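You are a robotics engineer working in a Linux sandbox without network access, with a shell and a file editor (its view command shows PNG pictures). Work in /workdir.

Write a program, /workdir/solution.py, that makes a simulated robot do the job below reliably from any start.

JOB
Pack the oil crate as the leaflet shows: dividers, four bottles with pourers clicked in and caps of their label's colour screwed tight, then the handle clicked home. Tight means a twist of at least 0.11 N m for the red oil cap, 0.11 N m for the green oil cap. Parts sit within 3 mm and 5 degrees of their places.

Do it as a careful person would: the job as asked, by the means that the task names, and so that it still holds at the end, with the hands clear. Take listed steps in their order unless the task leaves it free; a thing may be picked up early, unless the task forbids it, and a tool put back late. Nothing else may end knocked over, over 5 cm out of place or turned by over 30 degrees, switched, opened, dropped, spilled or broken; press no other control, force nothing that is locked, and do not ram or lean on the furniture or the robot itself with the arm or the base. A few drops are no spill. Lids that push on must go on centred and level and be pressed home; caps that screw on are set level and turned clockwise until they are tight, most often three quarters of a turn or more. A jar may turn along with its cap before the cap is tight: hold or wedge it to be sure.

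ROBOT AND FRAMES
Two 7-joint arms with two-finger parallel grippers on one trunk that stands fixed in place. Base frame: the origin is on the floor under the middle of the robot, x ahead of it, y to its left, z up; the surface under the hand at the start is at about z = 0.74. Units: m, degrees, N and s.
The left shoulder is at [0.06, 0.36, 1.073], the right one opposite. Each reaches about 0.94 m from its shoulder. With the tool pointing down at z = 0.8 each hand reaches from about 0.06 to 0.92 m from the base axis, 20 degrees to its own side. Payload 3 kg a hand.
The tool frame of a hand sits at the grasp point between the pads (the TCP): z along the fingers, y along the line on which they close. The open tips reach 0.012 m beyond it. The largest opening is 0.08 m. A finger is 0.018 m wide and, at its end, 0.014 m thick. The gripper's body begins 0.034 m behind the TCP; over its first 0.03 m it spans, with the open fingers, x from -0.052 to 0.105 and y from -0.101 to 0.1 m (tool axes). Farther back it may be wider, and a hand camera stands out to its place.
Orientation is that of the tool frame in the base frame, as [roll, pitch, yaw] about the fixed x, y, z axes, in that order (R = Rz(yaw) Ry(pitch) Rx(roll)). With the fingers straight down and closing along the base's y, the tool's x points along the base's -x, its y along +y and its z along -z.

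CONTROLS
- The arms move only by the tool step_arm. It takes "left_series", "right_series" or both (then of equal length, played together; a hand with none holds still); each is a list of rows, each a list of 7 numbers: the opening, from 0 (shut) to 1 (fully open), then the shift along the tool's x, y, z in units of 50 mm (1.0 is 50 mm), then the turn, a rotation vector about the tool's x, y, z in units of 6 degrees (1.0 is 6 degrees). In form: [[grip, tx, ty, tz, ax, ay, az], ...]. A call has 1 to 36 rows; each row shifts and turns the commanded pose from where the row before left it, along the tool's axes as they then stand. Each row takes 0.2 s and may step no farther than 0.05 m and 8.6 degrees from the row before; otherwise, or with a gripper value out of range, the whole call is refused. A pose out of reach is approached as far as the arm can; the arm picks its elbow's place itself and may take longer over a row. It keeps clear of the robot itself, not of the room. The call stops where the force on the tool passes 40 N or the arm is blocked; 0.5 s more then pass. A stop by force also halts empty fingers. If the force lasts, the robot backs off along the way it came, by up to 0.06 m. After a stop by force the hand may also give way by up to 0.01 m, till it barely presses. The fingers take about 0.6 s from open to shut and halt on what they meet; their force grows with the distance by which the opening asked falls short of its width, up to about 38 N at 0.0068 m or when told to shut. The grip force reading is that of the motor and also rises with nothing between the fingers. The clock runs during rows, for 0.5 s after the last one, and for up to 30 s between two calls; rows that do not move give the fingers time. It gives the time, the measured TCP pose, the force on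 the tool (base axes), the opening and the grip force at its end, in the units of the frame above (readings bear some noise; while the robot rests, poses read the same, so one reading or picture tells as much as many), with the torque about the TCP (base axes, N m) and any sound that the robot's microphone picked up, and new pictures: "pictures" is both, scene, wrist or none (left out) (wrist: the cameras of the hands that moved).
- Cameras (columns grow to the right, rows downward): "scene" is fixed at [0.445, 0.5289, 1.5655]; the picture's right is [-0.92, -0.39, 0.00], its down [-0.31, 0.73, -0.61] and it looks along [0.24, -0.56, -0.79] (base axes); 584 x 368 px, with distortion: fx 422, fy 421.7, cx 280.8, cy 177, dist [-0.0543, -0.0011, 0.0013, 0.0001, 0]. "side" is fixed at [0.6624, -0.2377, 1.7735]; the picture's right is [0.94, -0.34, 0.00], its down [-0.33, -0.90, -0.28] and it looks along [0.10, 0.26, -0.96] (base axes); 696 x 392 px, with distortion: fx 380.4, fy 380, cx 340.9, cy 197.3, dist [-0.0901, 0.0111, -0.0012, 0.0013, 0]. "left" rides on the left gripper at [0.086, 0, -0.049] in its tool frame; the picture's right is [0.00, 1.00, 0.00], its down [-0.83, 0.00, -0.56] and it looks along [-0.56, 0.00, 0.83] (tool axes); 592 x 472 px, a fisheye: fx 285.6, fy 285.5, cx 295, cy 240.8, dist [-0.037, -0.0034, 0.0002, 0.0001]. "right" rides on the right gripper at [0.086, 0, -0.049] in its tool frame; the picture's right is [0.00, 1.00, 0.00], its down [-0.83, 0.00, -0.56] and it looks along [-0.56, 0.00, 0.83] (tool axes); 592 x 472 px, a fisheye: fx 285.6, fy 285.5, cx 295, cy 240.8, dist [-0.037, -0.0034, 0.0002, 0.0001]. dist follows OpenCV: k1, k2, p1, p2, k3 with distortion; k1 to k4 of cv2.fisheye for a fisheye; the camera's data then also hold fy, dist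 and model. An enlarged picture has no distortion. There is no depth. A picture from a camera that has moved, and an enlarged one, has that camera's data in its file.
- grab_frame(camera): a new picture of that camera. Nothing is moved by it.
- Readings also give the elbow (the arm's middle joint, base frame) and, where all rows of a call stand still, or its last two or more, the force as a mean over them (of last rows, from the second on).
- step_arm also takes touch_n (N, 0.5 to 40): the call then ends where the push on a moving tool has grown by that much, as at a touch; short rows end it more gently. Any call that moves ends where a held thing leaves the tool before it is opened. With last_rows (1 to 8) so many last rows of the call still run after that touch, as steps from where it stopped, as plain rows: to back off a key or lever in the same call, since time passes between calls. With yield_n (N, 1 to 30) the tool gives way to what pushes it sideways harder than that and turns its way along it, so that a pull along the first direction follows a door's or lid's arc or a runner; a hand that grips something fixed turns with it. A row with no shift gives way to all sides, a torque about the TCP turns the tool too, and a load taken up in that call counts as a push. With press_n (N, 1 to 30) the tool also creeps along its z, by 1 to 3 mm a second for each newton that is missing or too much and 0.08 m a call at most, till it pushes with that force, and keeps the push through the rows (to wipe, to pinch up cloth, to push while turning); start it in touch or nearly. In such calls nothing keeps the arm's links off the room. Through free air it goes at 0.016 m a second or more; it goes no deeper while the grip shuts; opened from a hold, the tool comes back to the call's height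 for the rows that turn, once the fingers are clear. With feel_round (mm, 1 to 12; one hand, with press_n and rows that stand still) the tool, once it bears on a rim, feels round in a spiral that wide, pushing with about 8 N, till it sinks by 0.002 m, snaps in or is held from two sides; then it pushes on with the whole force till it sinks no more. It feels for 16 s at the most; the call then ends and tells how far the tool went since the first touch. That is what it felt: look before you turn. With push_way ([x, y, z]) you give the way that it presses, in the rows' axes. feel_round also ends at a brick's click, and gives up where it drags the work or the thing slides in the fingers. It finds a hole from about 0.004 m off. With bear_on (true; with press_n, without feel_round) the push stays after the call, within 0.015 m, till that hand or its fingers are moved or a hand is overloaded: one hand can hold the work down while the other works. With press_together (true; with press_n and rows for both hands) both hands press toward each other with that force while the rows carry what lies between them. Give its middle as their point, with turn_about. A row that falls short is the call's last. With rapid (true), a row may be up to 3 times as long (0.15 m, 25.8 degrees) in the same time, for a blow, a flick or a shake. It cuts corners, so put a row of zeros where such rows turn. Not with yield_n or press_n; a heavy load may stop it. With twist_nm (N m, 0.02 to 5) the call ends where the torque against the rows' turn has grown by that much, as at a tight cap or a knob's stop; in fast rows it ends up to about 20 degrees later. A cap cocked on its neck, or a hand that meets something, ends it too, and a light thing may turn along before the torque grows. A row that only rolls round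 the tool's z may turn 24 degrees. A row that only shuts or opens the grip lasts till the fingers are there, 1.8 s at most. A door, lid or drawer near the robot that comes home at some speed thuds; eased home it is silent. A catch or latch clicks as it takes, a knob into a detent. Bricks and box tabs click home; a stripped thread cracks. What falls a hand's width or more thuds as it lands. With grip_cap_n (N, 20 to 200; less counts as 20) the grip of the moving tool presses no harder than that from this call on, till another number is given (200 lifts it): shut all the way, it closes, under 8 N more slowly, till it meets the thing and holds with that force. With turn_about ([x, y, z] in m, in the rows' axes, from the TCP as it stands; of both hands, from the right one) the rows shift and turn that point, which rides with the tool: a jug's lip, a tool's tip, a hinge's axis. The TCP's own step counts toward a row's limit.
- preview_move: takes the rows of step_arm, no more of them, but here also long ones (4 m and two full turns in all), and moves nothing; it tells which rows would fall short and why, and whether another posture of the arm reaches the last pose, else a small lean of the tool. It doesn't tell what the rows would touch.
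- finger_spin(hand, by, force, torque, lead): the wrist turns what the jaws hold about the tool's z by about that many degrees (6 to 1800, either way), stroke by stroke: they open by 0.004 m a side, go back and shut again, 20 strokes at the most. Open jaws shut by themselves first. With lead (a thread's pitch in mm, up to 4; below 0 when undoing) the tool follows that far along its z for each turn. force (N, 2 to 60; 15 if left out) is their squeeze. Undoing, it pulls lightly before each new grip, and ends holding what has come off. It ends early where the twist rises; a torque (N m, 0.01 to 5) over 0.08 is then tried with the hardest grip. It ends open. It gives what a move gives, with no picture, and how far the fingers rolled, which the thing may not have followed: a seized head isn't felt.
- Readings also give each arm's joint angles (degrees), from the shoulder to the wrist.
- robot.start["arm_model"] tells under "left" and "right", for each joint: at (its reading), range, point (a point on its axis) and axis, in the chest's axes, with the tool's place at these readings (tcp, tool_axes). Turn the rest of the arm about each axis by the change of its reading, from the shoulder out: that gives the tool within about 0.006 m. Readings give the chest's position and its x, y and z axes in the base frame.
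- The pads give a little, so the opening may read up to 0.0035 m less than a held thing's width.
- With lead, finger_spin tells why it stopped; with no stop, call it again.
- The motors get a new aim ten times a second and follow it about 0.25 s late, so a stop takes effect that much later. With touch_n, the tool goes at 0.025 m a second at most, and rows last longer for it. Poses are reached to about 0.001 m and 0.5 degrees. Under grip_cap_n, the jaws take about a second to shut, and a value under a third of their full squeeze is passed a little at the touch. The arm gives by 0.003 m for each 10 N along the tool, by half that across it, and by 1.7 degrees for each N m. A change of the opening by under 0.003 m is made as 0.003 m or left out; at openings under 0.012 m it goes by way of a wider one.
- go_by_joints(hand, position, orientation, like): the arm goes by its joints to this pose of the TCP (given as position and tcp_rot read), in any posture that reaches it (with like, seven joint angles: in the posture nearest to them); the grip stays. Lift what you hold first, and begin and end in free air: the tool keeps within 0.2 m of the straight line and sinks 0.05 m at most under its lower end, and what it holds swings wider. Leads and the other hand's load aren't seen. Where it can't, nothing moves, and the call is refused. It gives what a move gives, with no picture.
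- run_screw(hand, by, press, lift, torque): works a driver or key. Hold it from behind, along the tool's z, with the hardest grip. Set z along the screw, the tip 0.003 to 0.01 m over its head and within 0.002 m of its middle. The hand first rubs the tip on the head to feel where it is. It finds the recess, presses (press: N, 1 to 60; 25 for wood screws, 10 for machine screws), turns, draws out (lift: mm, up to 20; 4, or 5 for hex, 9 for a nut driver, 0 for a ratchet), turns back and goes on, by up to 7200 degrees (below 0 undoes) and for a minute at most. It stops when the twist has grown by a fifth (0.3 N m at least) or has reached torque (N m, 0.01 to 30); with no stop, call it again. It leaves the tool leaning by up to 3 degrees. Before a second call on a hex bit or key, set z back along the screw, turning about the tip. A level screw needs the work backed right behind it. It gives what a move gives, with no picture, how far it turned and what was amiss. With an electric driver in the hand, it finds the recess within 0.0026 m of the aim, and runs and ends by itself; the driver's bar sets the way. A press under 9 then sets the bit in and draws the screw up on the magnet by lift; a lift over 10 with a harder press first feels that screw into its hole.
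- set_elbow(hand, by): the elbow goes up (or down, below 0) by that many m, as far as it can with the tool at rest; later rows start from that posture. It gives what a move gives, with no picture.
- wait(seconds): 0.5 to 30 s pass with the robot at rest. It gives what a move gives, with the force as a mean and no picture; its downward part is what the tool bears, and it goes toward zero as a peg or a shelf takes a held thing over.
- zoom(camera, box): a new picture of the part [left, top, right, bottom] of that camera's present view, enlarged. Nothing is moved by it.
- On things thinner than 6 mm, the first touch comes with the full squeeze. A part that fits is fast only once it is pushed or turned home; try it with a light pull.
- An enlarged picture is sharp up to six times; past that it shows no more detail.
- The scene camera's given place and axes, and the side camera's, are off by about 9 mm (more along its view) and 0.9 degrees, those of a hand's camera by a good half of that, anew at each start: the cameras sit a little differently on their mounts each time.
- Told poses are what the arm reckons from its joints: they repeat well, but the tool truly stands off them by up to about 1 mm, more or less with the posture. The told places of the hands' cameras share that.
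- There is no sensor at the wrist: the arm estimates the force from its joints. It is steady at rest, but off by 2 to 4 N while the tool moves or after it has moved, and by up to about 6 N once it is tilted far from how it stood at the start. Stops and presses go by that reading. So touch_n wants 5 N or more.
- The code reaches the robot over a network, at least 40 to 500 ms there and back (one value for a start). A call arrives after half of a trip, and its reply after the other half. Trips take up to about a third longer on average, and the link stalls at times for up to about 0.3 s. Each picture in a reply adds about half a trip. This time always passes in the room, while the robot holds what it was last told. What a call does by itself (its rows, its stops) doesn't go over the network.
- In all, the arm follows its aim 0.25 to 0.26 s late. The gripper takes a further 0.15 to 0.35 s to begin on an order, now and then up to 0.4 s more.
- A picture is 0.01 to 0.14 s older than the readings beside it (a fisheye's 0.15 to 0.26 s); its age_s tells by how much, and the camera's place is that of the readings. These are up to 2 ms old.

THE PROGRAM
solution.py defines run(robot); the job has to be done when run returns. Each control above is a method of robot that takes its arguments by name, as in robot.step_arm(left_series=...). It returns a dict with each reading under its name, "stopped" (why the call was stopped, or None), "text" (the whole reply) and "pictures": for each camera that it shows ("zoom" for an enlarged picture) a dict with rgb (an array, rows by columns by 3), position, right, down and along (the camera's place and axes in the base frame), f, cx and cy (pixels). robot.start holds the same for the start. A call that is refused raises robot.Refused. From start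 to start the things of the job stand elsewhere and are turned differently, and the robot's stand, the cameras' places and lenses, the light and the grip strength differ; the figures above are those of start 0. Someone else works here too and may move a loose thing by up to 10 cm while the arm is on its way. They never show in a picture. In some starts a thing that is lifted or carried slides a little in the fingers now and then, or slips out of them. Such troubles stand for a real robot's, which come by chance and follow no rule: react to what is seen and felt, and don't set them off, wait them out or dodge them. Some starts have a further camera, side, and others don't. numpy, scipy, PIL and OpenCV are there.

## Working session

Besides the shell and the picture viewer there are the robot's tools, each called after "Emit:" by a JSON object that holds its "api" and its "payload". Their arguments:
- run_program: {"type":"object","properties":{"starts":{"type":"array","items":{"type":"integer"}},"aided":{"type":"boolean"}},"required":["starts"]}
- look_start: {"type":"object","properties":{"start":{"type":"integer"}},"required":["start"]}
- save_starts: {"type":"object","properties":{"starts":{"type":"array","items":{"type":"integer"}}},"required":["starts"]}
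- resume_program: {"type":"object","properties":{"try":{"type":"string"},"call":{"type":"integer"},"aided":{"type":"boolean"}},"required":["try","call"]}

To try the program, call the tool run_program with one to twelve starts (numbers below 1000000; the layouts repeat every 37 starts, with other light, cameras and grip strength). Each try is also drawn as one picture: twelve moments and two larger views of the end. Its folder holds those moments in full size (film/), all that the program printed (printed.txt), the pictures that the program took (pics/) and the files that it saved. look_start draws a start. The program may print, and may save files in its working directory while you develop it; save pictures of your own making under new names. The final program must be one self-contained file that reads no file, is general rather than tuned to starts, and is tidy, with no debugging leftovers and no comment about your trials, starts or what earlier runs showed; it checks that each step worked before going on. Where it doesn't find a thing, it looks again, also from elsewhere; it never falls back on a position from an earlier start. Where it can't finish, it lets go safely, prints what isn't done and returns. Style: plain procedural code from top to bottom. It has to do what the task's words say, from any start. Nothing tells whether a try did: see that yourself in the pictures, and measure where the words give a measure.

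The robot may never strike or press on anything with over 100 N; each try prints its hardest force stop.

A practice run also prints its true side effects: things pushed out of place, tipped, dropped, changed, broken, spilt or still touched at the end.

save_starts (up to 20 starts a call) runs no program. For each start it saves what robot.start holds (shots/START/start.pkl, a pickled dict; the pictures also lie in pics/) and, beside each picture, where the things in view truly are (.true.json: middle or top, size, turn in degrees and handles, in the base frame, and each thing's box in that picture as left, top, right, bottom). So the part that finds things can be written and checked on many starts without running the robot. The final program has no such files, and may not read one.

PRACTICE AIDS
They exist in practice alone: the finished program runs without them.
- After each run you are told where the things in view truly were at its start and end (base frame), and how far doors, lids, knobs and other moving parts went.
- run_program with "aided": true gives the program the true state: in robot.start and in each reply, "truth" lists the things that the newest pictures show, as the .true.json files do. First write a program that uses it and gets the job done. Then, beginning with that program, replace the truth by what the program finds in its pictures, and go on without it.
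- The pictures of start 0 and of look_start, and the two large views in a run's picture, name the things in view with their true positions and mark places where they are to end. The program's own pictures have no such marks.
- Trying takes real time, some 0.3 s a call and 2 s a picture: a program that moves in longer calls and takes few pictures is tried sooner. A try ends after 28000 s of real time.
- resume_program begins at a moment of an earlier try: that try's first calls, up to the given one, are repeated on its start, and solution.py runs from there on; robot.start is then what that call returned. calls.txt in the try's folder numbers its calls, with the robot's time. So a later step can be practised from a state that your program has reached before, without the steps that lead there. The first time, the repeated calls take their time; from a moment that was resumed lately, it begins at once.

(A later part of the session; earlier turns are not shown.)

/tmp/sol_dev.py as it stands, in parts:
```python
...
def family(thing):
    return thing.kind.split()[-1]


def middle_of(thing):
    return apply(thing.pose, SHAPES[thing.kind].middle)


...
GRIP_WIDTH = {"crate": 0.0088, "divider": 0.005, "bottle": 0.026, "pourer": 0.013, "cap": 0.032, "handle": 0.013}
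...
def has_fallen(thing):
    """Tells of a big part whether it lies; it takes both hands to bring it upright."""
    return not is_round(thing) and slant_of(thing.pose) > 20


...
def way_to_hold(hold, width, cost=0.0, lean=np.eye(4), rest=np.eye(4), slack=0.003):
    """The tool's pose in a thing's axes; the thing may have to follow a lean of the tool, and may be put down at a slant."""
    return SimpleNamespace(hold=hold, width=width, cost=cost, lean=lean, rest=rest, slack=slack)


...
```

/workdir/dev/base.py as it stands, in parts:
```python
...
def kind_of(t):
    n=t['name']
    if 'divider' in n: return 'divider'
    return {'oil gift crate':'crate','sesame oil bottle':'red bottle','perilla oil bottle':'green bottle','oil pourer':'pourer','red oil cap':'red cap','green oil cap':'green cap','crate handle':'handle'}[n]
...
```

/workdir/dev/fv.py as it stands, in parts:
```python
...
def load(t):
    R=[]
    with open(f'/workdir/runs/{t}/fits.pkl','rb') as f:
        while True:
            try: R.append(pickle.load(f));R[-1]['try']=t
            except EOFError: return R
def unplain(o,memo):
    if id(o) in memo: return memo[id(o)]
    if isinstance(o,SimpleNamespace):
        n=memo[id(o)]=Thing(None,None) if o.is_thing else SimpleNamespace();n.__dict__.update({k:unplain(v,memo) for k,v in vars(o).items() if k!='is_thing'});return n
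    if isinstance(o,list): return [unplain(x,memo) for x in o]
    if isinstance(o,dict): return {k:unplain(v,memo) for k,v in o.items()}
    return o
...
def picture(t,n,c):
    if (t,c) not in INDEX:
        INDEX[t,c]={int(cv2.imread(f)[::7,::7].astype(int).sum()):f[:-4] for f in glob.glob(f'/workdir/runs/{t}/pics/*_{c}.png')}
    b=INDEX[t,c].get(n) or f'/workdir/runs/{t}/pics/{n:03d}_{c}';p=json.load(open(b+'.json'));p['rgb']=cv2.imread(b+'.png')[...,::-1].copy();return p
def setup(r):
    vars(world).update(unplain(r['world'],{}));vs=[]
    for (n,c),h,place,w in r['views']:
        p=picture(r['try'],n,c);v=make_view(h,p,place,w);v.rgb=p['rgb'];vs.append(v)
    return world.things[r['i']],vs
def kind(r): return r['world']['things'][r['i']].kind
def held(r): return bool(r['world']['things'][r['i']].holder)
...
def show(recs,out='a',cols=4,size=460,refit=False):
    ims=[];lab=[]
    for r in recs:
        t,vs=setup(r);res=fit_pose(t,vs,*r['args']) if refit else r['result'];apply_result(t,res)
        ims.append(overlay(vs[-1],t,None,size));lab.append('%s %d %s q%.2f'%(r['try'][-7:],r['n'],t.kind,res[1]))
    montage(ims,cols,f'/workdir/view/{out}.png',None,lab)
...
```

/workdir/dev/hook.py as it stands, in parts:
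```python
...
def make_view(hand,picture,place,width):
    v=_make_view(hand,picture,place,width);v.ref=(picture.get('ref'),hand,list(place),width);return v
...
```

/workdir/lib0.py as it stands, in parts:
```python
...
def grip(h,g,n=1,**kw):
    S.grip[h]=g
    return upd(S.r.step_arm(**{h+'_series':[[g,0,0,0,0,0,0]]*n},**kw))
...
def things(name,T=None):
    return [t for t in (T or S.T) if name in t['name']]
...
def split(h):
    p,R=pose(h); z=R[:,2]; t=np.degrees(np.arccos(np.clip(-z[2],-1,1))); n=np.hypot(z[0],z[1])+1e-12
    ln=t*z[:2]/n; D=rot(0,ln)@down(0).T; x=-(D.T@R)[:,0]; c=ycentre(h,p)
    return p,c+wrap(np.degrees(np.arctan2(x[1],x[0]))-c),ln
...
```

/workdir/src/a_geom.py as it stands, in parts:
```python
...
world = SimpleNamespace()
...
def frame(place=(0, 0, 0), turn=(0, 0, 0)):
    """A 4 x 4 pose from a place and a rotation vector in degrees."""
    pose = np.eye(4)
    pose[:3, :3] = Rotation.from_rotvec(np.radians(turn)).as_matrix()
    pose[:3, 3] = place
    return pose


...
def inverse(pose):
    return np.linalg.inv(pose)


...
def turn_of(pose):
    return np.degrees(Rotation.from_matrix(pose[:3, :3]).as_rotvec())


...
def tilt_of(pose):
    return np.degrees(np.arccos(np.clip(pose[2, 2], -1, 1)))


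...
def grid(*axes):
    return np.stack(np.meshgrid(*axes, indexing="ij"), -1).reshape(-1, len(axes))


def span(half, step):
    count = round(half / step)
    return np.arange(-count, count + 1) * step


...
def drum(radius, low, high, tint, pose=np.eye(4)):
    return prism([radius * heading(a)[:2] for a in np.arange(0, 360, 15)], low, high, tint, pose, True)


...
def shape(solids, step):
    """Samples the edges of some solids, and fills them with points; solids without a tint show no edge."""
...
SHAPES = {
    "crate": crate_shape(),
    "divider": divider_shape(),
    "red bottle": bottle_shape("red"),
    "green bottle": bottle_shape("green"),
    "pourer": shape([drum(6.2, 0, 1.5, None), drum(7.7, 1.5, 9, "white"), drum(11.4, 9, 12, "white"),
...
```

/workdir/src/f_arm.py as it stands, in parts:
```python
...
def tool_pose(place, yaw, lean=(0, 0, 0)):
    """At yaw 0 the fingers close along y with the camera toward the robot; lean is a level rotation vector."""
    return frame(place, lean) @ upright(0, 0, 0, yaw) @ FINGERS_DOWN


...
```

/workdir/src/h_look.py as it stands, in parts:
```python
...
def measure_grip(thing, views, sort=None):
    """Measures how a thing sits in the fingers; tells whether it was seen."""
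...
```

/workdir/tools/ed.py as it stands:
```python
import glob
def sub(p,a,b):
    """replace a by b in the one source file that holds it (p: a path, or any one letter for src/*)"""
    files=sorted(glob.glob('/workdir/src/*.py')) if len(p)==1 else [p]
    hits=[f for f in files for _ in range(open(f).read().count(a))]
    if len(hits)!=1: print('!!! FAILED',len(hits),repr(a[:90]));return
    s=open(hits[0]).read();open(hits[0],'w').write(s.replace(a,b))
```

```bash
cd /workdir && PYTHONPATH=tools python - <<'E'
from ed import sub
sub('g','''def holds(thing):
    width = GRIP_WIDTH[family(thing)]
''','''def divider_holds(thing):
    """Holds on the upper edge; a standing divider has play in its stand and follows a slight roll of the tool."""
    fallen, ways = has_fallen(thing), []
    edges, rolls = ((0, 180), [0]) if fallen else ([180 * (tilt_of(thing.pose) > 90)], span(14, 2))
    for edge, along, yaw, roll in grid(edges, (0, -0.016, 0.016, -0.028, 0.028), (0, 180), rolls):
        hold = frame((0, 0, 0.028), (edge, 0, 0)) @ tool_pose((along, 0, 0.019), yaw)
        lean = frame((0, 0, 0.041), (roll, 0, 0)) @ frame((0, 0, -0.041))
        if fallen or abs((thing.pose @ hold @ lean)[2, 1]) < np.sin(np.radians(7)):
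            ways.append(way_to_hold(hold, GRIP_WIDTH["divider"], 60 * abs(along) + 0.3 * abs(roll), lean))
    return ways


def holds(thing):
    width = GRIP_WIDTH[family(thing)]
''')
sub('g','''        ways = []
        edges = (0, 180) if has_fallen(thing) else [180 * (tilt_of(thing.pose) > 90)]
        for edge, along, yaw in grid(edges, (0, -0.016, 0.016, -0.028, 0.028), (0, 180)):
            hold = frame((0, 0, 0.028), (edge, 0, 0)) @ tool_pose((along, 0, 0.019), yaw)
            sway = 90 - tilt_of(thing.pose @ hold @ frame(turn=(-90, 0, 0)))
            roll = 0 if has_fallen(thing) else np.sign(sway) * max(0, abs(sway) - 6)
            lean = frame((0, 0, 0.041), (roll, 0, 0)) @ frame((0, 0, -0.041))
            ways.append(way_to_hold(hold, width, 60 * abs(along) + 0.3 * abs(roll), lean))
        return ways
''','''        return divider_holds(thing)
''')
E
awk '$1>=286 && $1<=375' runs/046_start62/log.txt | grep -v "locate crate" | cut -c1-190 | sed 's/J . \[[^]]*\]//' | head -70
```

```text
287 556s   locate green cap True q 0.81 n 66 moved [ 0.6  0.7 -0.1] err [-0.9  0.8 -0.1] yaw 0.0 tilt 0.0/0
291 561s     r  {'touch_n': 8} [0.5237, -0.3551, 0.7719] [-180.0, -0.1, -89.9] F [-1.2, 0.5, 1.4] w 0.0484 []
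292 562s   width 0.0311 
296 569s   grip green cap True q 0.55 n 104 wide 0.61 change [ 3.9  0.  -0. ] [ 0.7 -2.6 -0. ] err [-1.2 -2.5  3.3] yaw 0.0 tilt 3.0/1
296 569s   locate pourer True q 0.70 n 172 moved [-0.5 -1.4 -0. ] err [-0.7 -0.  -0.8] yaw 0.0 tilt 0.0/0
301 576s     r  {'touch_n': 6} [0.7088, -0.0446, 0.9087] [179.3, -2.2, -110.4] F [-0.6, 1.3, 1.5] w 0.0304 ['stopped in row 10 (right hand): TOUCH']
301 576s   EASE green cap False h 19.4  wiggles []
304 578s   grip green cap True q 0.53 n 102 wide 0.58 change [ 0.1 -0.1  0. ] [ 0.1  0.2 -0. ] err [-1.3 -2.1  3. ] yaw 0.0 tilt 0.1/2
304 578s   locate pourer True q 0.73 n 174 moved [-0.4 -1.4  0. ] err [-0.7  0.1 -0.7] yaw 0.0 tilt 0.0/0
306 584s     r  {'touch_n': 6} [0.7087, -0.0455, 0.9033] [179.2, -2.2, -110.4] F [-1.2, 1.5, 1.0] w 0.0304 ['stopped in row 11 (right hand): TOUCH']
306 584s   EASE green cap False h 13.8  wiggles []
309 586s   grip green cap True q 0.53 n 106 wide 0.57 change [-0.1  0.   0. ] [ 0.1 -1.  -0. ] err [-1.4 -2.2  3.5] yaw 0.0 tilt 0.9/1
309 586s   locate pourer True q 0.68 n 190 moved [-0.9 -2.2 -0. ] err [-1.4  0.3 -0.7] yaw 0.0 tilt 0.0/0
311 592s     r  {'touch_n': 6} [0.7089, -0.0438, 0.909] [178.7, -2.8, -110.1] F [-1.1, 1.5, 1.7] w 0.0304 ['stopped in row 11 (right hand): TOUCH']
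311 592s   EASE green cap False h 19.6  wiggles []
314 595s   grip green cap True q 0.53 n 102 wide 0.57 change [-0. -0.  0.] [-0.1 -0.1  0. ] err [-1.5 -2.2  3.1] yaw 0.0 tilt 0.1/2
314 595s   locate pourer True q 0.73 n 172 moved [-0.8 -2.1  0. ] err [-1.   0.1 -0.7] yaw 0.0 tilt 0.0/0
316 600s     r  {'touch_n': 6} [0.7085, -0.045, 0.9088] [179.1, -3.2, -110.6] F [-0.5, -0.3, 0.8] w 0.0304 ['stopped in row 10 (right hand): TOUCH']
316 600s   EASE green cap False h 19.3  wiggles []
319 602s   grip green cap True q 0.55 n 104 wide 0.58 change [-0.  0.  0.] [ 0.   0.1 -0. ] err [-1.  -2.   3.4] yaw 0.0 tilt 0.0/2
319 602s   locate pourer True q 0.69 n 174 moved [-1.  -2.2  0. ] err [-1.1  0.3 -0.4] yaw 0.0 tilt 0.0/0
321 607s     r  {'touch_n': 6} [0.7077, -0.045, 0.909] [179.1, -3.1, -110.1] F [-0.6, -0.7, 1.6] w 0.0304 ['stopped in row 11 (right hand): TOUCH']
321 607s   EASE green cap False h 19.2  wiggles []
324 610s   grip green cap True q 0.56 n 102 wide 0.58 change [-0.  0.  0.] [ 0. -0. -0.] err [-1.5 -2.   3.4] yaw 0.0 tilt 0.1/2
324 610s   locate pourer True q 0.74 n 174 moved [-0.9 -2.2  0. ] err [-1.   0.2 -0.7] yaw 0.0 tilt 0.0/0
326 615s     r  {'touch_n': 6} [0.7094, -0.0459, 0.9079] [179.1, -3.2, -110.6] F [-0.6, -0.2, 1.6] w 0.0304 ['stopped in row 11 (right hand): TOUCH']
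326 615s   EASE green cap False h 18.4  wiggles []
329 618s   grip green cap True q 0.54 n 102 wide 0.58 change [ 0. -0.  0.] [-0.2  0.9 -0. ] err [-1.5 -2.6  3.7] yaw 0.0 tilt 1.0/3
329 618s   locate pourer True q 0.71 n 184 moved [-0.9 -2.3  0. ] err [-1.2  0.3 -0.7] yaw 0.0 tilt 0.0/0
332 624s     r  {'touch_n': 6} [0.7074, -0.048, 0.9032] [179.4, -2.0, -110.1] F [-0.4, 0.2, -0.2] w 0.0304 ['stopped in row 12 (right hand): TOUCH']
332 624s   EASE green cap False h 13.6  wiggles []
335 626s   grip green cap True q 0.50 n 102 wide 0.56 change [-0.1  0.   0. ] [ 0.1 -1.2 -0. ] err [-1.3 -2.6  3.5] yaw 0.0 tilt 1.1/1
335 626s   locate pourer True q 0.73 n 180 moved [-1.6 -1.5  0. ] err [-0.9  0.9 -0.6] yaw 0.0 tilt 0.0/0
337 631s     r  {'touch_n': 6} [0.7079, -0.0423, 0.909] [179.4, -3.3, -110.3] F [-1.5, 0.7, 1.1] w 0.0304 ['stopped in row 10 (right hand): TOUCH']
337 631s   EASE green cap False h 19.5  wiggles []
338 632s TROUBLE the green cap won't go in
340 638s     r  {'touch_n': 6} [0.5252, -0.3514, 0.7756] [179.0, -3.4, -89.8] F [-0.1, 0.1, 0.5] w 0.0304 ['stopped in row 9 (right hand): TOUCH']
340 638s   EASE green cap False h 3.9  wiggles []
349 663s STOCK missing [] []
349 663s STATE stage 4 cpu 64
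349 663s TAKE left green cap [0.637, 0.332, 0.767] yaw -90 lean 0 -> seat [0.707, -0.049, 0.891] yaw -110 lean 0 cost 0.2
352 676s   locate green cap True q 0.77 n 66 moved [ 0.7 -0.6 -0.1] err [ 0.4 -0.5 -0.1] yaw 0.0 tilt 0.0/0
357 681s     l  {'touch_n': 8} [0.6369, 0.3313, 0.7667] [180.0, 0.0, 89.9] F [3.1, -1.6, 2.0] w 0.0476 []
358 683s   width 0.0311 
362 689s   grip green cap True q 0.78 n 114 change [-0.5  0.1 -0.2] [-0.2  0.3 -0. ] err [ 0.  -0.6 -0. ] yaw 0.0 tilt 0.5/0
362 689s   locate pourer True q 0.78 n 196 moved [-1.7 -2.3 -0. ] err [ 0.3 -0.1  0.1] yaw 0.0 tilt 0.0/0
364 694s     l  {'touch_n': 6} [0.7067, -0.0493, 0.8996] [180.0, 0.6, 69.7] F [2.0, -1.7, 1.0] w 0.0311 ['stopped in row 14 (left hand): TOUCH']
364 694s   EASE green cap True h 9.5  wiggles []
365 695s     l  {'press_n': 5} [0.7072, -0.0494, 0.8994] [-179.9, 0.6, 41.6] F [-1.0, 0.6, 2.9] w 0.0311 []
366 760s     l finger_spin {'hand': 'left', 'by': 930, 'torque': 0.28, 'lead': 3} [0.7086, -0.0477, 0.8921] [-179.6, 0.1, 11.0] F [1.9, 0.4, 0.7] w 0.0484 T [-0.16, 0.22, -0.02] ['fingers ro
370 774s     l  {'press_n': 20, 'twist_nm': 0.28} [0.709, -0.0492, 0.8916] [179.7, -0.1, 53.9] F [0.4, 2.6, 19.4] w 0.0309 T [0.0, 0.23, 0.05] []
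375 783s     l  {'press_n': 20, 'twist_nm': 0.28} [0.7076, -0.049, 0.8917] [179.9, 0.7, 142.5] F [0.1, -0.5, 2.1] w 0.0311 T [0.16, 0.2, -0.03] ['stopped in row 7 (left hand): the torque gre
```

```bash
cd /workdir/dev && python - <<'E'
from fv import *
R=load('046_start62')
recs=[r for r in R if kind(r)=='green cap' and held(r) and 290<r['n']<380]
seen=set();out=[]
for r in recs:
    if r['n'] not in seen: seen.add(r['n']);out.append(r)
show(out[:3]+out[-1:],cols=4,size=440)
E
```

```text
(no output)
```

View /workdir/view/a.png

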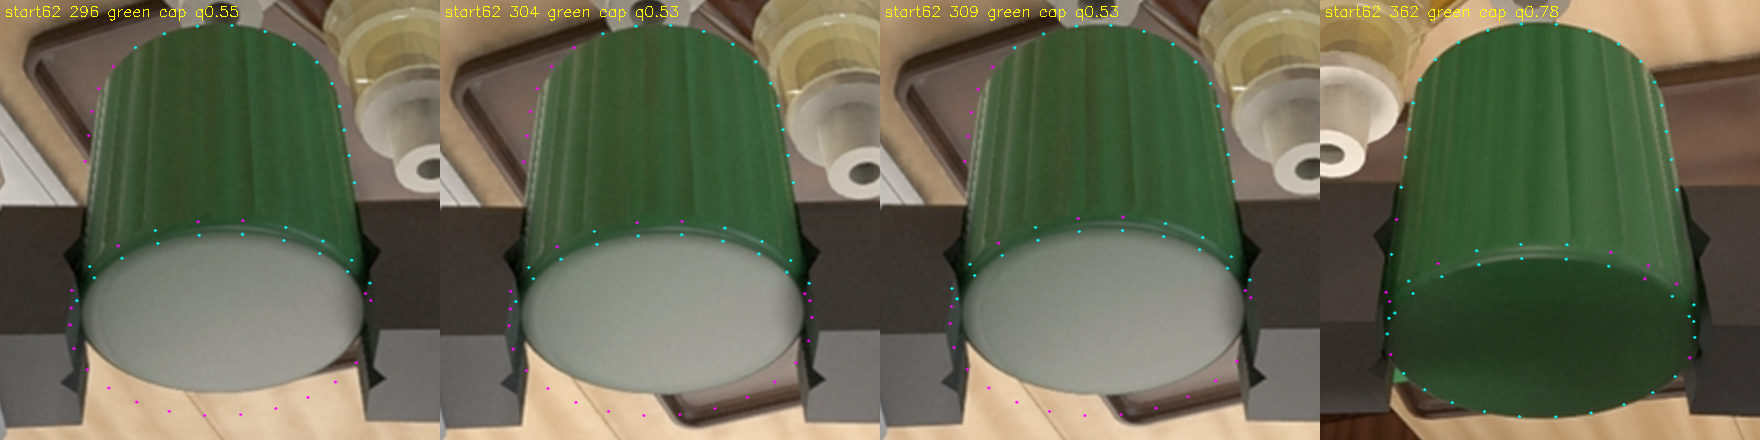

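```bash
cd /workdir/dev && cat > t41.py <<'E'
"""replay of measure_grip on logged views: t41.py FAMILY RUN..."""
from fv import *
fam=sys.argv[1];E=[];bad=[]
for d in sorted(sum([glob.glob('/workdir/runs/%s_*'%a) for a in sys.argv[2:]],[])):
    t=d.split('/')[-1]
    try: R=load(t)
    except Exception: continue
    seen=set();last=None
    for r in R:
        if not(held(r) and kind(r).endswith(fam)) or r['n'] in seen or not r['truth']: continue
        seen.add(r['n'])
        first=last is None or r['n']-last>12;last=r['n']
        if not first: continue
        try: th,vs=setup(r)
        except Exception as e: continue
        tool=vs[0].tool;base.__dict__['tool_of']=lambda h:tool
        T=min([x for x in r['truth'] if KK(x)==th.kind],key=lambda x:np.linalg.norm(x['centre']-middle_of(th))) if (KK:=lambda x:kind_of(x) if 'tray' not in x['name'] and 'leaf' not in x['name'] else None) else 0
        if 30<T['tilt']: continue
        g=th.grip.copy();Q=[];fp=base.fit_pose
        def spy(*a): x=fp(*a);Q.append(x[1]);return x
        base.fit_pose=spy;ok=base.measure_grip(th,vs);base.fit_pose=fp
        e=tool[:3,:3].T@(middle_of(th)-T['centre'])*1e3;c=th.grip@inverse(g)
        E.append([*e,tilt_of(th.pose)-T['tilt'],Q[0],max(Q)])
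        if abs(e[0])>1.6 or abs(e[2])>1.8 or not ok or abs(c[2,3])>.002: print(t,r['n'],th.kind,ok,'err',e.round(1),'chg',(c[:3,3]*1e3).round(1),turn_of(c).round(1),'q %.2f %.2f'%(Q[0],max(Q)),T['tilt'])
E=np.array(E);print(len(E),'mean',E.mean(0),'sd',E.std(0),'q pct',np.percentile(E[:,5],[0,5,25,50]))
E
time python t41.py cap 033 035 042 046
```

```text
033_start19 263 red cap True err [-0.   1.4  0.6] chg [-0.6  0.1 -2.3] [0.3 0.  0. ] q 0.61 0.89 0
033_start21 270 green cap True err [-1.9  0.1 -0.2] chg [-1.1  0.  -0.2] [-0.   0.8 -0. ] q 0.79 0.79 0
033_start21 300 red cap True err [-0.1  0.  -0.6] chg [0.1 0.1 3.2] [-0.5 -0.1  0. ] q 0.57 0.78 0
033_start21 336 green cap True err [-0.4  0.  -0.4] chg [ 1.7  0.1 -2. ] [0.1 0.4 0. ] q 0.57 0.82 0
033_start22 290 green cap True err [-1.1 -0.8 -0.2] chg [0.2 0.1 2.1] [-0.   0.5 -0. ] q 0.70 0.89 0
033_start25 350 green cap True err [-1.6  1.1  0.8] chg [-1.2  0.2  0. ] [-0.   1.6 -0. ] q 0.62 0.63 0
033_start27 297 red cap True err [-1.9 -0.2  0.4] chg [-1.  -0.1 -0. ] [0.1 0.4 0. ] q 0.61 0.70 0
033_start5 230 green cap True err [-2.   0.2  1.3] chg [-1.6 -0.1 -0.3] [0.6 0.9 0. ] q 0.70 0.70 0
035_start25 387 red cap True err [-1.6  1.  -0.9] chg [-0.5  0.2 -0.1] [-0.   1.3 -0. ] q 0.63 0.67 0
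035_start29 369 green cap True err [-1.7  0.7  0.2] chg [-0.7  0.2  0. ] [-0.2  0.2 -0. ] q 0.75 0.75 0
035_start30 371 green cap True err [-1.9 -0.3  0.2] chg [-0.4  0.1  0.1] [0.2 0.5 0. ] q 0.84 0.84 0
035_start36 305 green cap True err [-1.6 -0.  -1. ] chg [-0.4  0.1 -0.3] [-0.1  0.5 -0. ] q 0.78 0.78 0
042_start54 483 red cap True err [-1.8  0.1 -0.1] chg [-0.6  0.1 -0.2] [-0.1  0.2 -0. ] q 0.79 0.79 0
042_start54 516 red cap True err [-2.9  1.9  0.4] chg [-0.  0. -0.] [0.3 1.2 0. ] q 0.50 0.53 1
042_start55 292 red cap True err [-1.8 -0.1  0.2] chg [-0.6  0.2  0.1] [ 0.4  0.2 -0. ] q 0.81 0.81 0
042_start58 253 red cap True err [-1.6 -0.2  0.2] chg [-0.6 -0.2 -0.1] [0.3 0.8 0. ] q 0.74 0.74 0
042_start59 368 green cap True err [-1.9  0.3 -0.3] chg [-0.4  0.1 -0.1] [0.1 0.5 0. ] q 0.67 0.73 0
042_start59 397 red cap True err [-2.3  0.7  0.2] chg [-0.2  0.2 -0. ] [-0.   0.9 -0. ] q 0.55 0.57 0
046_start62 296 green cap True err [ 2.7  0.3 -3.3] chg [ 3.9  0.  -0. ] [ 0.7 -2.6 -0. ] q 0.55 0.61 1
046_start71 220 green cap True err [ 1.6 -0.6 -2.2] chg [1.7 0.1 0.1] [ 0.1 -1.4 -0. ] q 0.70 0.76 1
046_start73 251 red cap True err [-1.8 -0.4 -0.2] chg [-0.3  0.1  0. ] [0.3 0.5 0. ] q 0.81 0.81 0
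135 mean [-0.769  0.168 -0.173  0.527  0.72   0.744] sd [0.696 0.499 0.59  0.403 0.103 0.092] q pct [0.472 0.563 0.687 0.758]
real	1m52.619s
user	1m53.385s
sys	0m5.796s
```

```bash
cd /workdir/dev && python - <<'E'
import json
for t in json.load(open('/workdir/shots/0/pics/000_scene.true.json')):
    if 'cap' in t['name'] or 'pourer' in t['name']: print(t)
E
cat > t42.py <<'E'
"""caches first held-fit records with views: t42.py FAMILY RUN..."""
from fv import *
fam=sys.argv[1];out=[]
for d in sorted(sum([glob.glob('/workdir/runs/%s_*'%a) for a in sys.argv[2:]],[])):
    t=d.split('/')[-1]
    try: R=load(t)
    except Exception: continue
    seen=set();last=None
    for k,r in enumerate(R):
        if not(held(r) and kind(r).endswith(fam)) or r['n'] in seen or not r['truth']: continue
        seen.add(r['n']);first=last is None or r['n']-last>12;last=r['n']
        if not first: continue
        try: P=[(h,picture(t,n,c),place,w) for (n,c),h,place,w in r['views']]
        except Exception: continue
        nxt=[x for x in R[k:k+6] if x['n']==r['n'] and not held(x)]
        out.append((r,P,nxt[0] if nxt else None))
pickle.dump(out,open(f'/tmp/held_{fam}.pkl','wb'));print(len(out))
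E
python t42.py cap 033 035 042 046
```

```text
144Traceback (most recent call last):
  File "<stdin>", line 3, in <module>
TypeError: string indices must be integers, not 'str'
```

```bash
cd /workdir/dev && python - <<'E'
from fv import *
R=load('046_start71')
recs=[r for r in R if kind(r)=='green cap' and 318<r['n']<345]
seen=set();out=[]
for r in recs:
    if r['n'] not in seen: seen.add(r['n']);out.append(r)
R=load('046_start73');out+=[r for r in R if kind(r)=='red cap' and not held(r) and r['n']>225][1:2]
R=load('046_start62');out+=[r for r in R if kind(r)=='green cap' and not held(r) and r['n']==287][:1]
show(out,cols=4,size=440)
E
```

```text
(no output)
```

View /workdir/view/a.png

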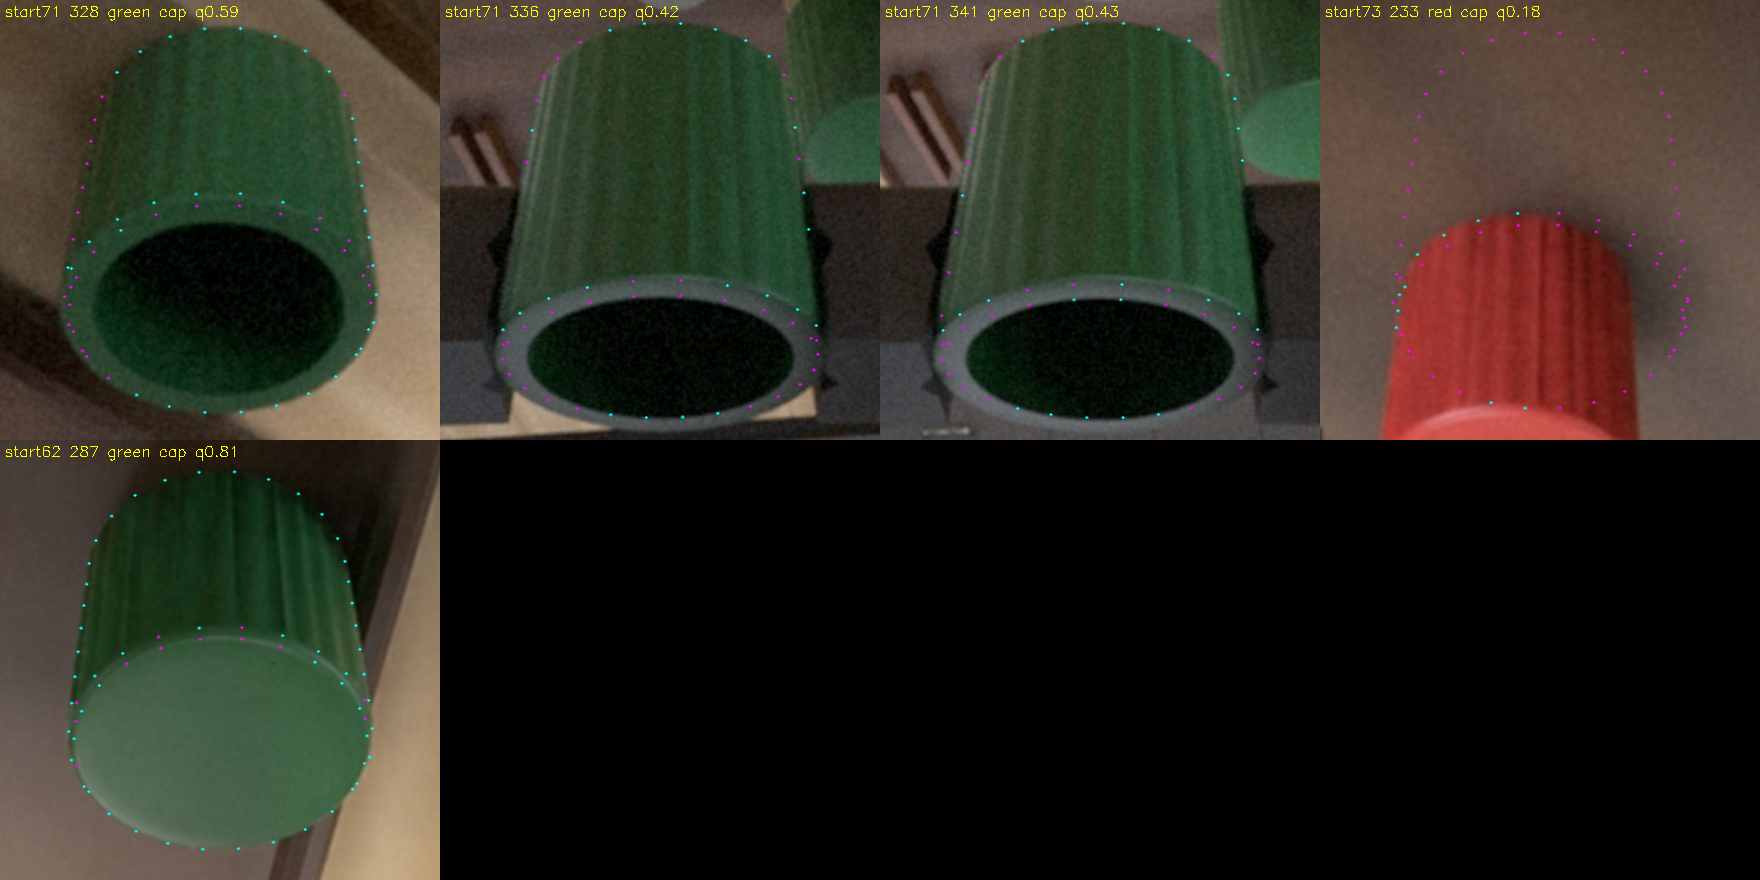

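```bash
cd /workdir/dev && python - <<'E'
import json
j=json.load(open('/workdir/shots/0/pics/000_scene.true.json'))
for t in (j if isinstance(j,list) else [x for v in j.values() if isinstance(v,list) for x in v]):
    if isinstance(t,dict) and('red oil cap' in t['name'] or 'pourer' in t['name']): print(t)
E
cat > t43.py <<'E'
from fv import *
D=pickle.load(open('/tmp/held_cap.pkl','rb'))
def KK(x): return kind_of(x) if 'tray' not in x['name'] and 'leaf' not in x['name'] else None
def near(r,th): return min([x for x in r['truth'] if KK(x)==th.kind],key=lambda x:np.linalg.norm(x['centre']-middle_of(th)))
V={}
def load_case(k):
    r,P,nx=D[k];vars(world).update(unplain(r['world'],{}))
    if k not in V: V[k]=[make_view(*p) for p in P]
    for v in V[k]: v.maps={}
    return r,world.things[r['i']],V[k],nx
def trial(name,verbose=False):
    E=[]
    for k in range(len(D)):
        r,th,vs,nx=load_case(k);T=near(r,th)
        if T['tilt']>30 or not nx or kind(nx)!='pourer': continue
        tool=vs[0].tool;base.tool_of=lambda h:tool;g=th.grip.copy();Q=[];fp=fit_pose
        def spy(*a): x=fp(*a);Q.append(x[1]);return x
        base.fit_pose=spy;ok=base.measure_grip(th,vs);base.fit_pose=fp
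        p=unplain(nx['world'],{})['things'][nx['i']];p.pose=nx['result'][0]
        e=tool[:3,:3].T@(middle_of(th)-T['centre'])*1e3;ep=tool[:3,:3].T@(middle_of(p)-near(r,p)['centre'])*1e3;c=th.grip@inverse(g)
        E.append([*e,*(e-ep)[:2],*turn_of(c)[:2],c[2,3]*1e3,max(Q),len(Q)>1])
        if verbose and (abs(e-ep)[:2].max()>1.6 or abs(e[2])>1.8 or not ok): print('  ',r['try'],r['n'],ok,'err',e.round(1),'rel',(e-ep).round(1),'chg',(c[:3,3]*1e3).round(1),turn_of(c).round(1),'q %.2f %.2f'%(Q[0],max(Q)),T['tilt'])
    E=np.array(E);np.set_printoptions(precision=2);print(name,len(E),'\n  mean',E.mean(0),'\n  sd  ',E.std(0),'q',np.percentile(E[:,8],[0,5,25]),flush=True)
def caps(R=16.25,r=15.6,h=29,top=None,H=30):
    for c in ('red','green'): SHAPES[c+' cap']=shape([drum(R,0,h,c),drum(r,h,H,top or c)],0.004)
if __name__=='__main__':
    print('ex ey ez relx rely roll pitch dz q wide')
    trial('now')
    caps(top='any');trial('any')
    caps(16,15.4,top='any');trial('16 any')
E
time python t43.py
```

```text
{'name': 'oil pourer', 'centre': [0.697, 0.311, 0.756], 'size': [0.022, 0.022, 0.023], 'yaw': 63.0, 'tilt': 0, 'foot_top_z': [0.745, 0.768], 'box': [200, 304, 213, 315]}
{'name': 'red oil cap', 'centre': [0.731, 0.143, 0.76], 'size': [0.032, 0.032, 0.03], 'yaw': -2.0, 'tilt': 0, 'foot_top_z': [0.745, 0.775], 'box': [221, 223, 238, 243]}
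{'name': 'oil pourer', 'centre': [0.669, -0.283, 0.756], 'size': [0.022, 0.022, 0.023], 'yaw': 30.0, 'tilt': 0, 'foot_top_z': [0.745, 0.768], 'box': [317, 110, 326, 119]}
{'name': 'red oil cap', 'centre': [0.687, -0.187, 0.76], 'size': [0.032, 0.032, 0.03], 'yaw': 29.0, 'tilt': 0, 'foot_top_z': [0.745, 0.775], 'box': [296, 128, 309, 145]}
{'name': 'oil pourer', 'centre': [0.606, 0.212, 0.751], 'size': [0.022, 0.022, 0.023], 'yaw': 109.0, 'tilt': 0, 'foot_top_z': [0.74, 0.763], 'box': [264, 278, 275, 289]}
{'name': 'oil pourer', 'centre': [0.698, -0.24, 0.756], 'size': [0.022, 0.022, 0.023], 'yaw': -88.0, 'tilt': 0, 'foot_top_z': [0.745, 0.768], 'box': [301, 117, 310, 127]}
ex ey ez relx rely roll pitch dz q wide
now 99 
  mean [-0.79  0.11 -0.13 -0.66  0.01 -0.03  0.43 -0.05  0.76  0.21] 
  sd   [0.73 0.5  0.58 0.68 0.46 0.31 0.46 0.11 0.09 0.41] q [0.47 0.56 0.73]
any 99 
  mean [-0.82  0.11 -0.1  -0.7   0.   -0.04  0.41 -0.03  0.81  0.03] 
  sd   [0.64 0.51 0.49 0.6  0.46 0.31 0.33 0.42 0.05 0.17] q [0.68 0.73 0.78]
16 any 99 
  mean [-0.35  0.08 -0.33 -0.23 -0.02 -0.    0.27 -0.26  0.78  0.18] 
  sd   [0.59 0.51 0.5  0.56 0.46 0.33 0.32 0.53 0.05 0.39] q [0.65 0.7  0.74]
real	0m56.162s
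user	0m59.632s
sys	0m3.978s
```

```bash
cd /workdir/dev && cat > t44.py <<'E'
from t43 import *
for a in eval(sys.argv[1]): caps(*a[:3],top='any',H=a[3]);trial(str(a))
E
(python t44.py "[(16.15,15.3,29,30),(16.15,15.6,28.7,30),(16.15,15.0,29.2,30),(16.0,15.2,29.2,30.2),(16.25,15.3,28.8,29.7)]" > /tmp/o1 &  python t44.py "[(16.15,15.6,29,29.7),(16.15,15.8,28.2,29.5),(16.25,15.3,29,30),(16.05,15.3,28.8,29.8),(16.15,15.3,28.4,29.8)]" > /tmp/o2; wait); cat /tmp/o1 /tmp/o2
```

```text
Shell command timed out.
Tool interaction exceeded 880.0 seconds.
```

```bash

```

```text
(no output)
```

```bash
pkill -f t44.py; ps aux --sort=-%cpu | head -5; cd /workdir; ls; wc -l src/*.py; ls dev tools
```

```text
USER       PID %CPU %MEM    VSZ   RSS TTY      STAT START   TIME COMMAND
root        51  2.3  0.0      0     0 ?        S    Dec25  13:11 [kswapd0]
root         1  0.5  0.3  67240 12688 ?        S<Ll Dec25   2:54 /process_api --firecracker-init --addr 0.0.0.0:2024 --max-ws-buffer-size 32768 --block-local-connections --log-vsock-port 5002 --control-vsock-port 5001 --listen-vsock-port 2024 --tcp-readiness-only --auth-required
root     11131  0.2  0.0      0     0 ?        I    08:11   0:02 [kworker/0:2-virtio_vsock]
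build.py
dev
exp1.py
exp2.py
exp3.py
exp4.py
exp5.py
exp6.py
exp7.py
exp8.py
lib0.py
pics
runs
shots
solution.py
src
src_v1
src_v2
src_v3
src_v4
src_v5
src_v6
start0
tools
view
   227 src/a_geom.py
    81 src/b_view.py
   245 src/c_fit.py
   308 src/d_find.py
    66 src/e_table.py
   196 src/f_arm.py
   327 src/g_plan.py
   245 src/h_look.py
   532 src/i_job.py
  2227 total
dev:
base.py
cal0.py
cal1.py
cal2.py
cal3.py
cal4.py
cal5.py
col0.py
col1.py
dv.py
e0.py
fall.py
fb.py
fc.py
fd.py
fing.pkl
fv.py
hook.py
mounts.pkl
mounts2.pkl
ms.pkl
plan_map.py
pv.py
t1.py
t10.py
t11.py
t12.py
t13.py
t14.py
t15.py
t16.py
t17.py
t18.py
t19.py
t2.py
t20.py
t21.py
t22.py
t23.py
t24.py
t25.py
t26.py
t27.py
t28.py
t29.py
t3.py
t30.py
t31.py
t32.py
t4.py
t40.py
t41.py
t42.py
t43.py
t44.py
t5.py
t6.py
t7.py
t8.py
t9.py
x1.py
x10.py
x2.py
x3.py
x4.py
x5.py
x6.py
x7.py
x8.py
x9.py

tools:
after.sh
ed.py
geo.py
mont.py
p.sh
sm.py
tr.py
```

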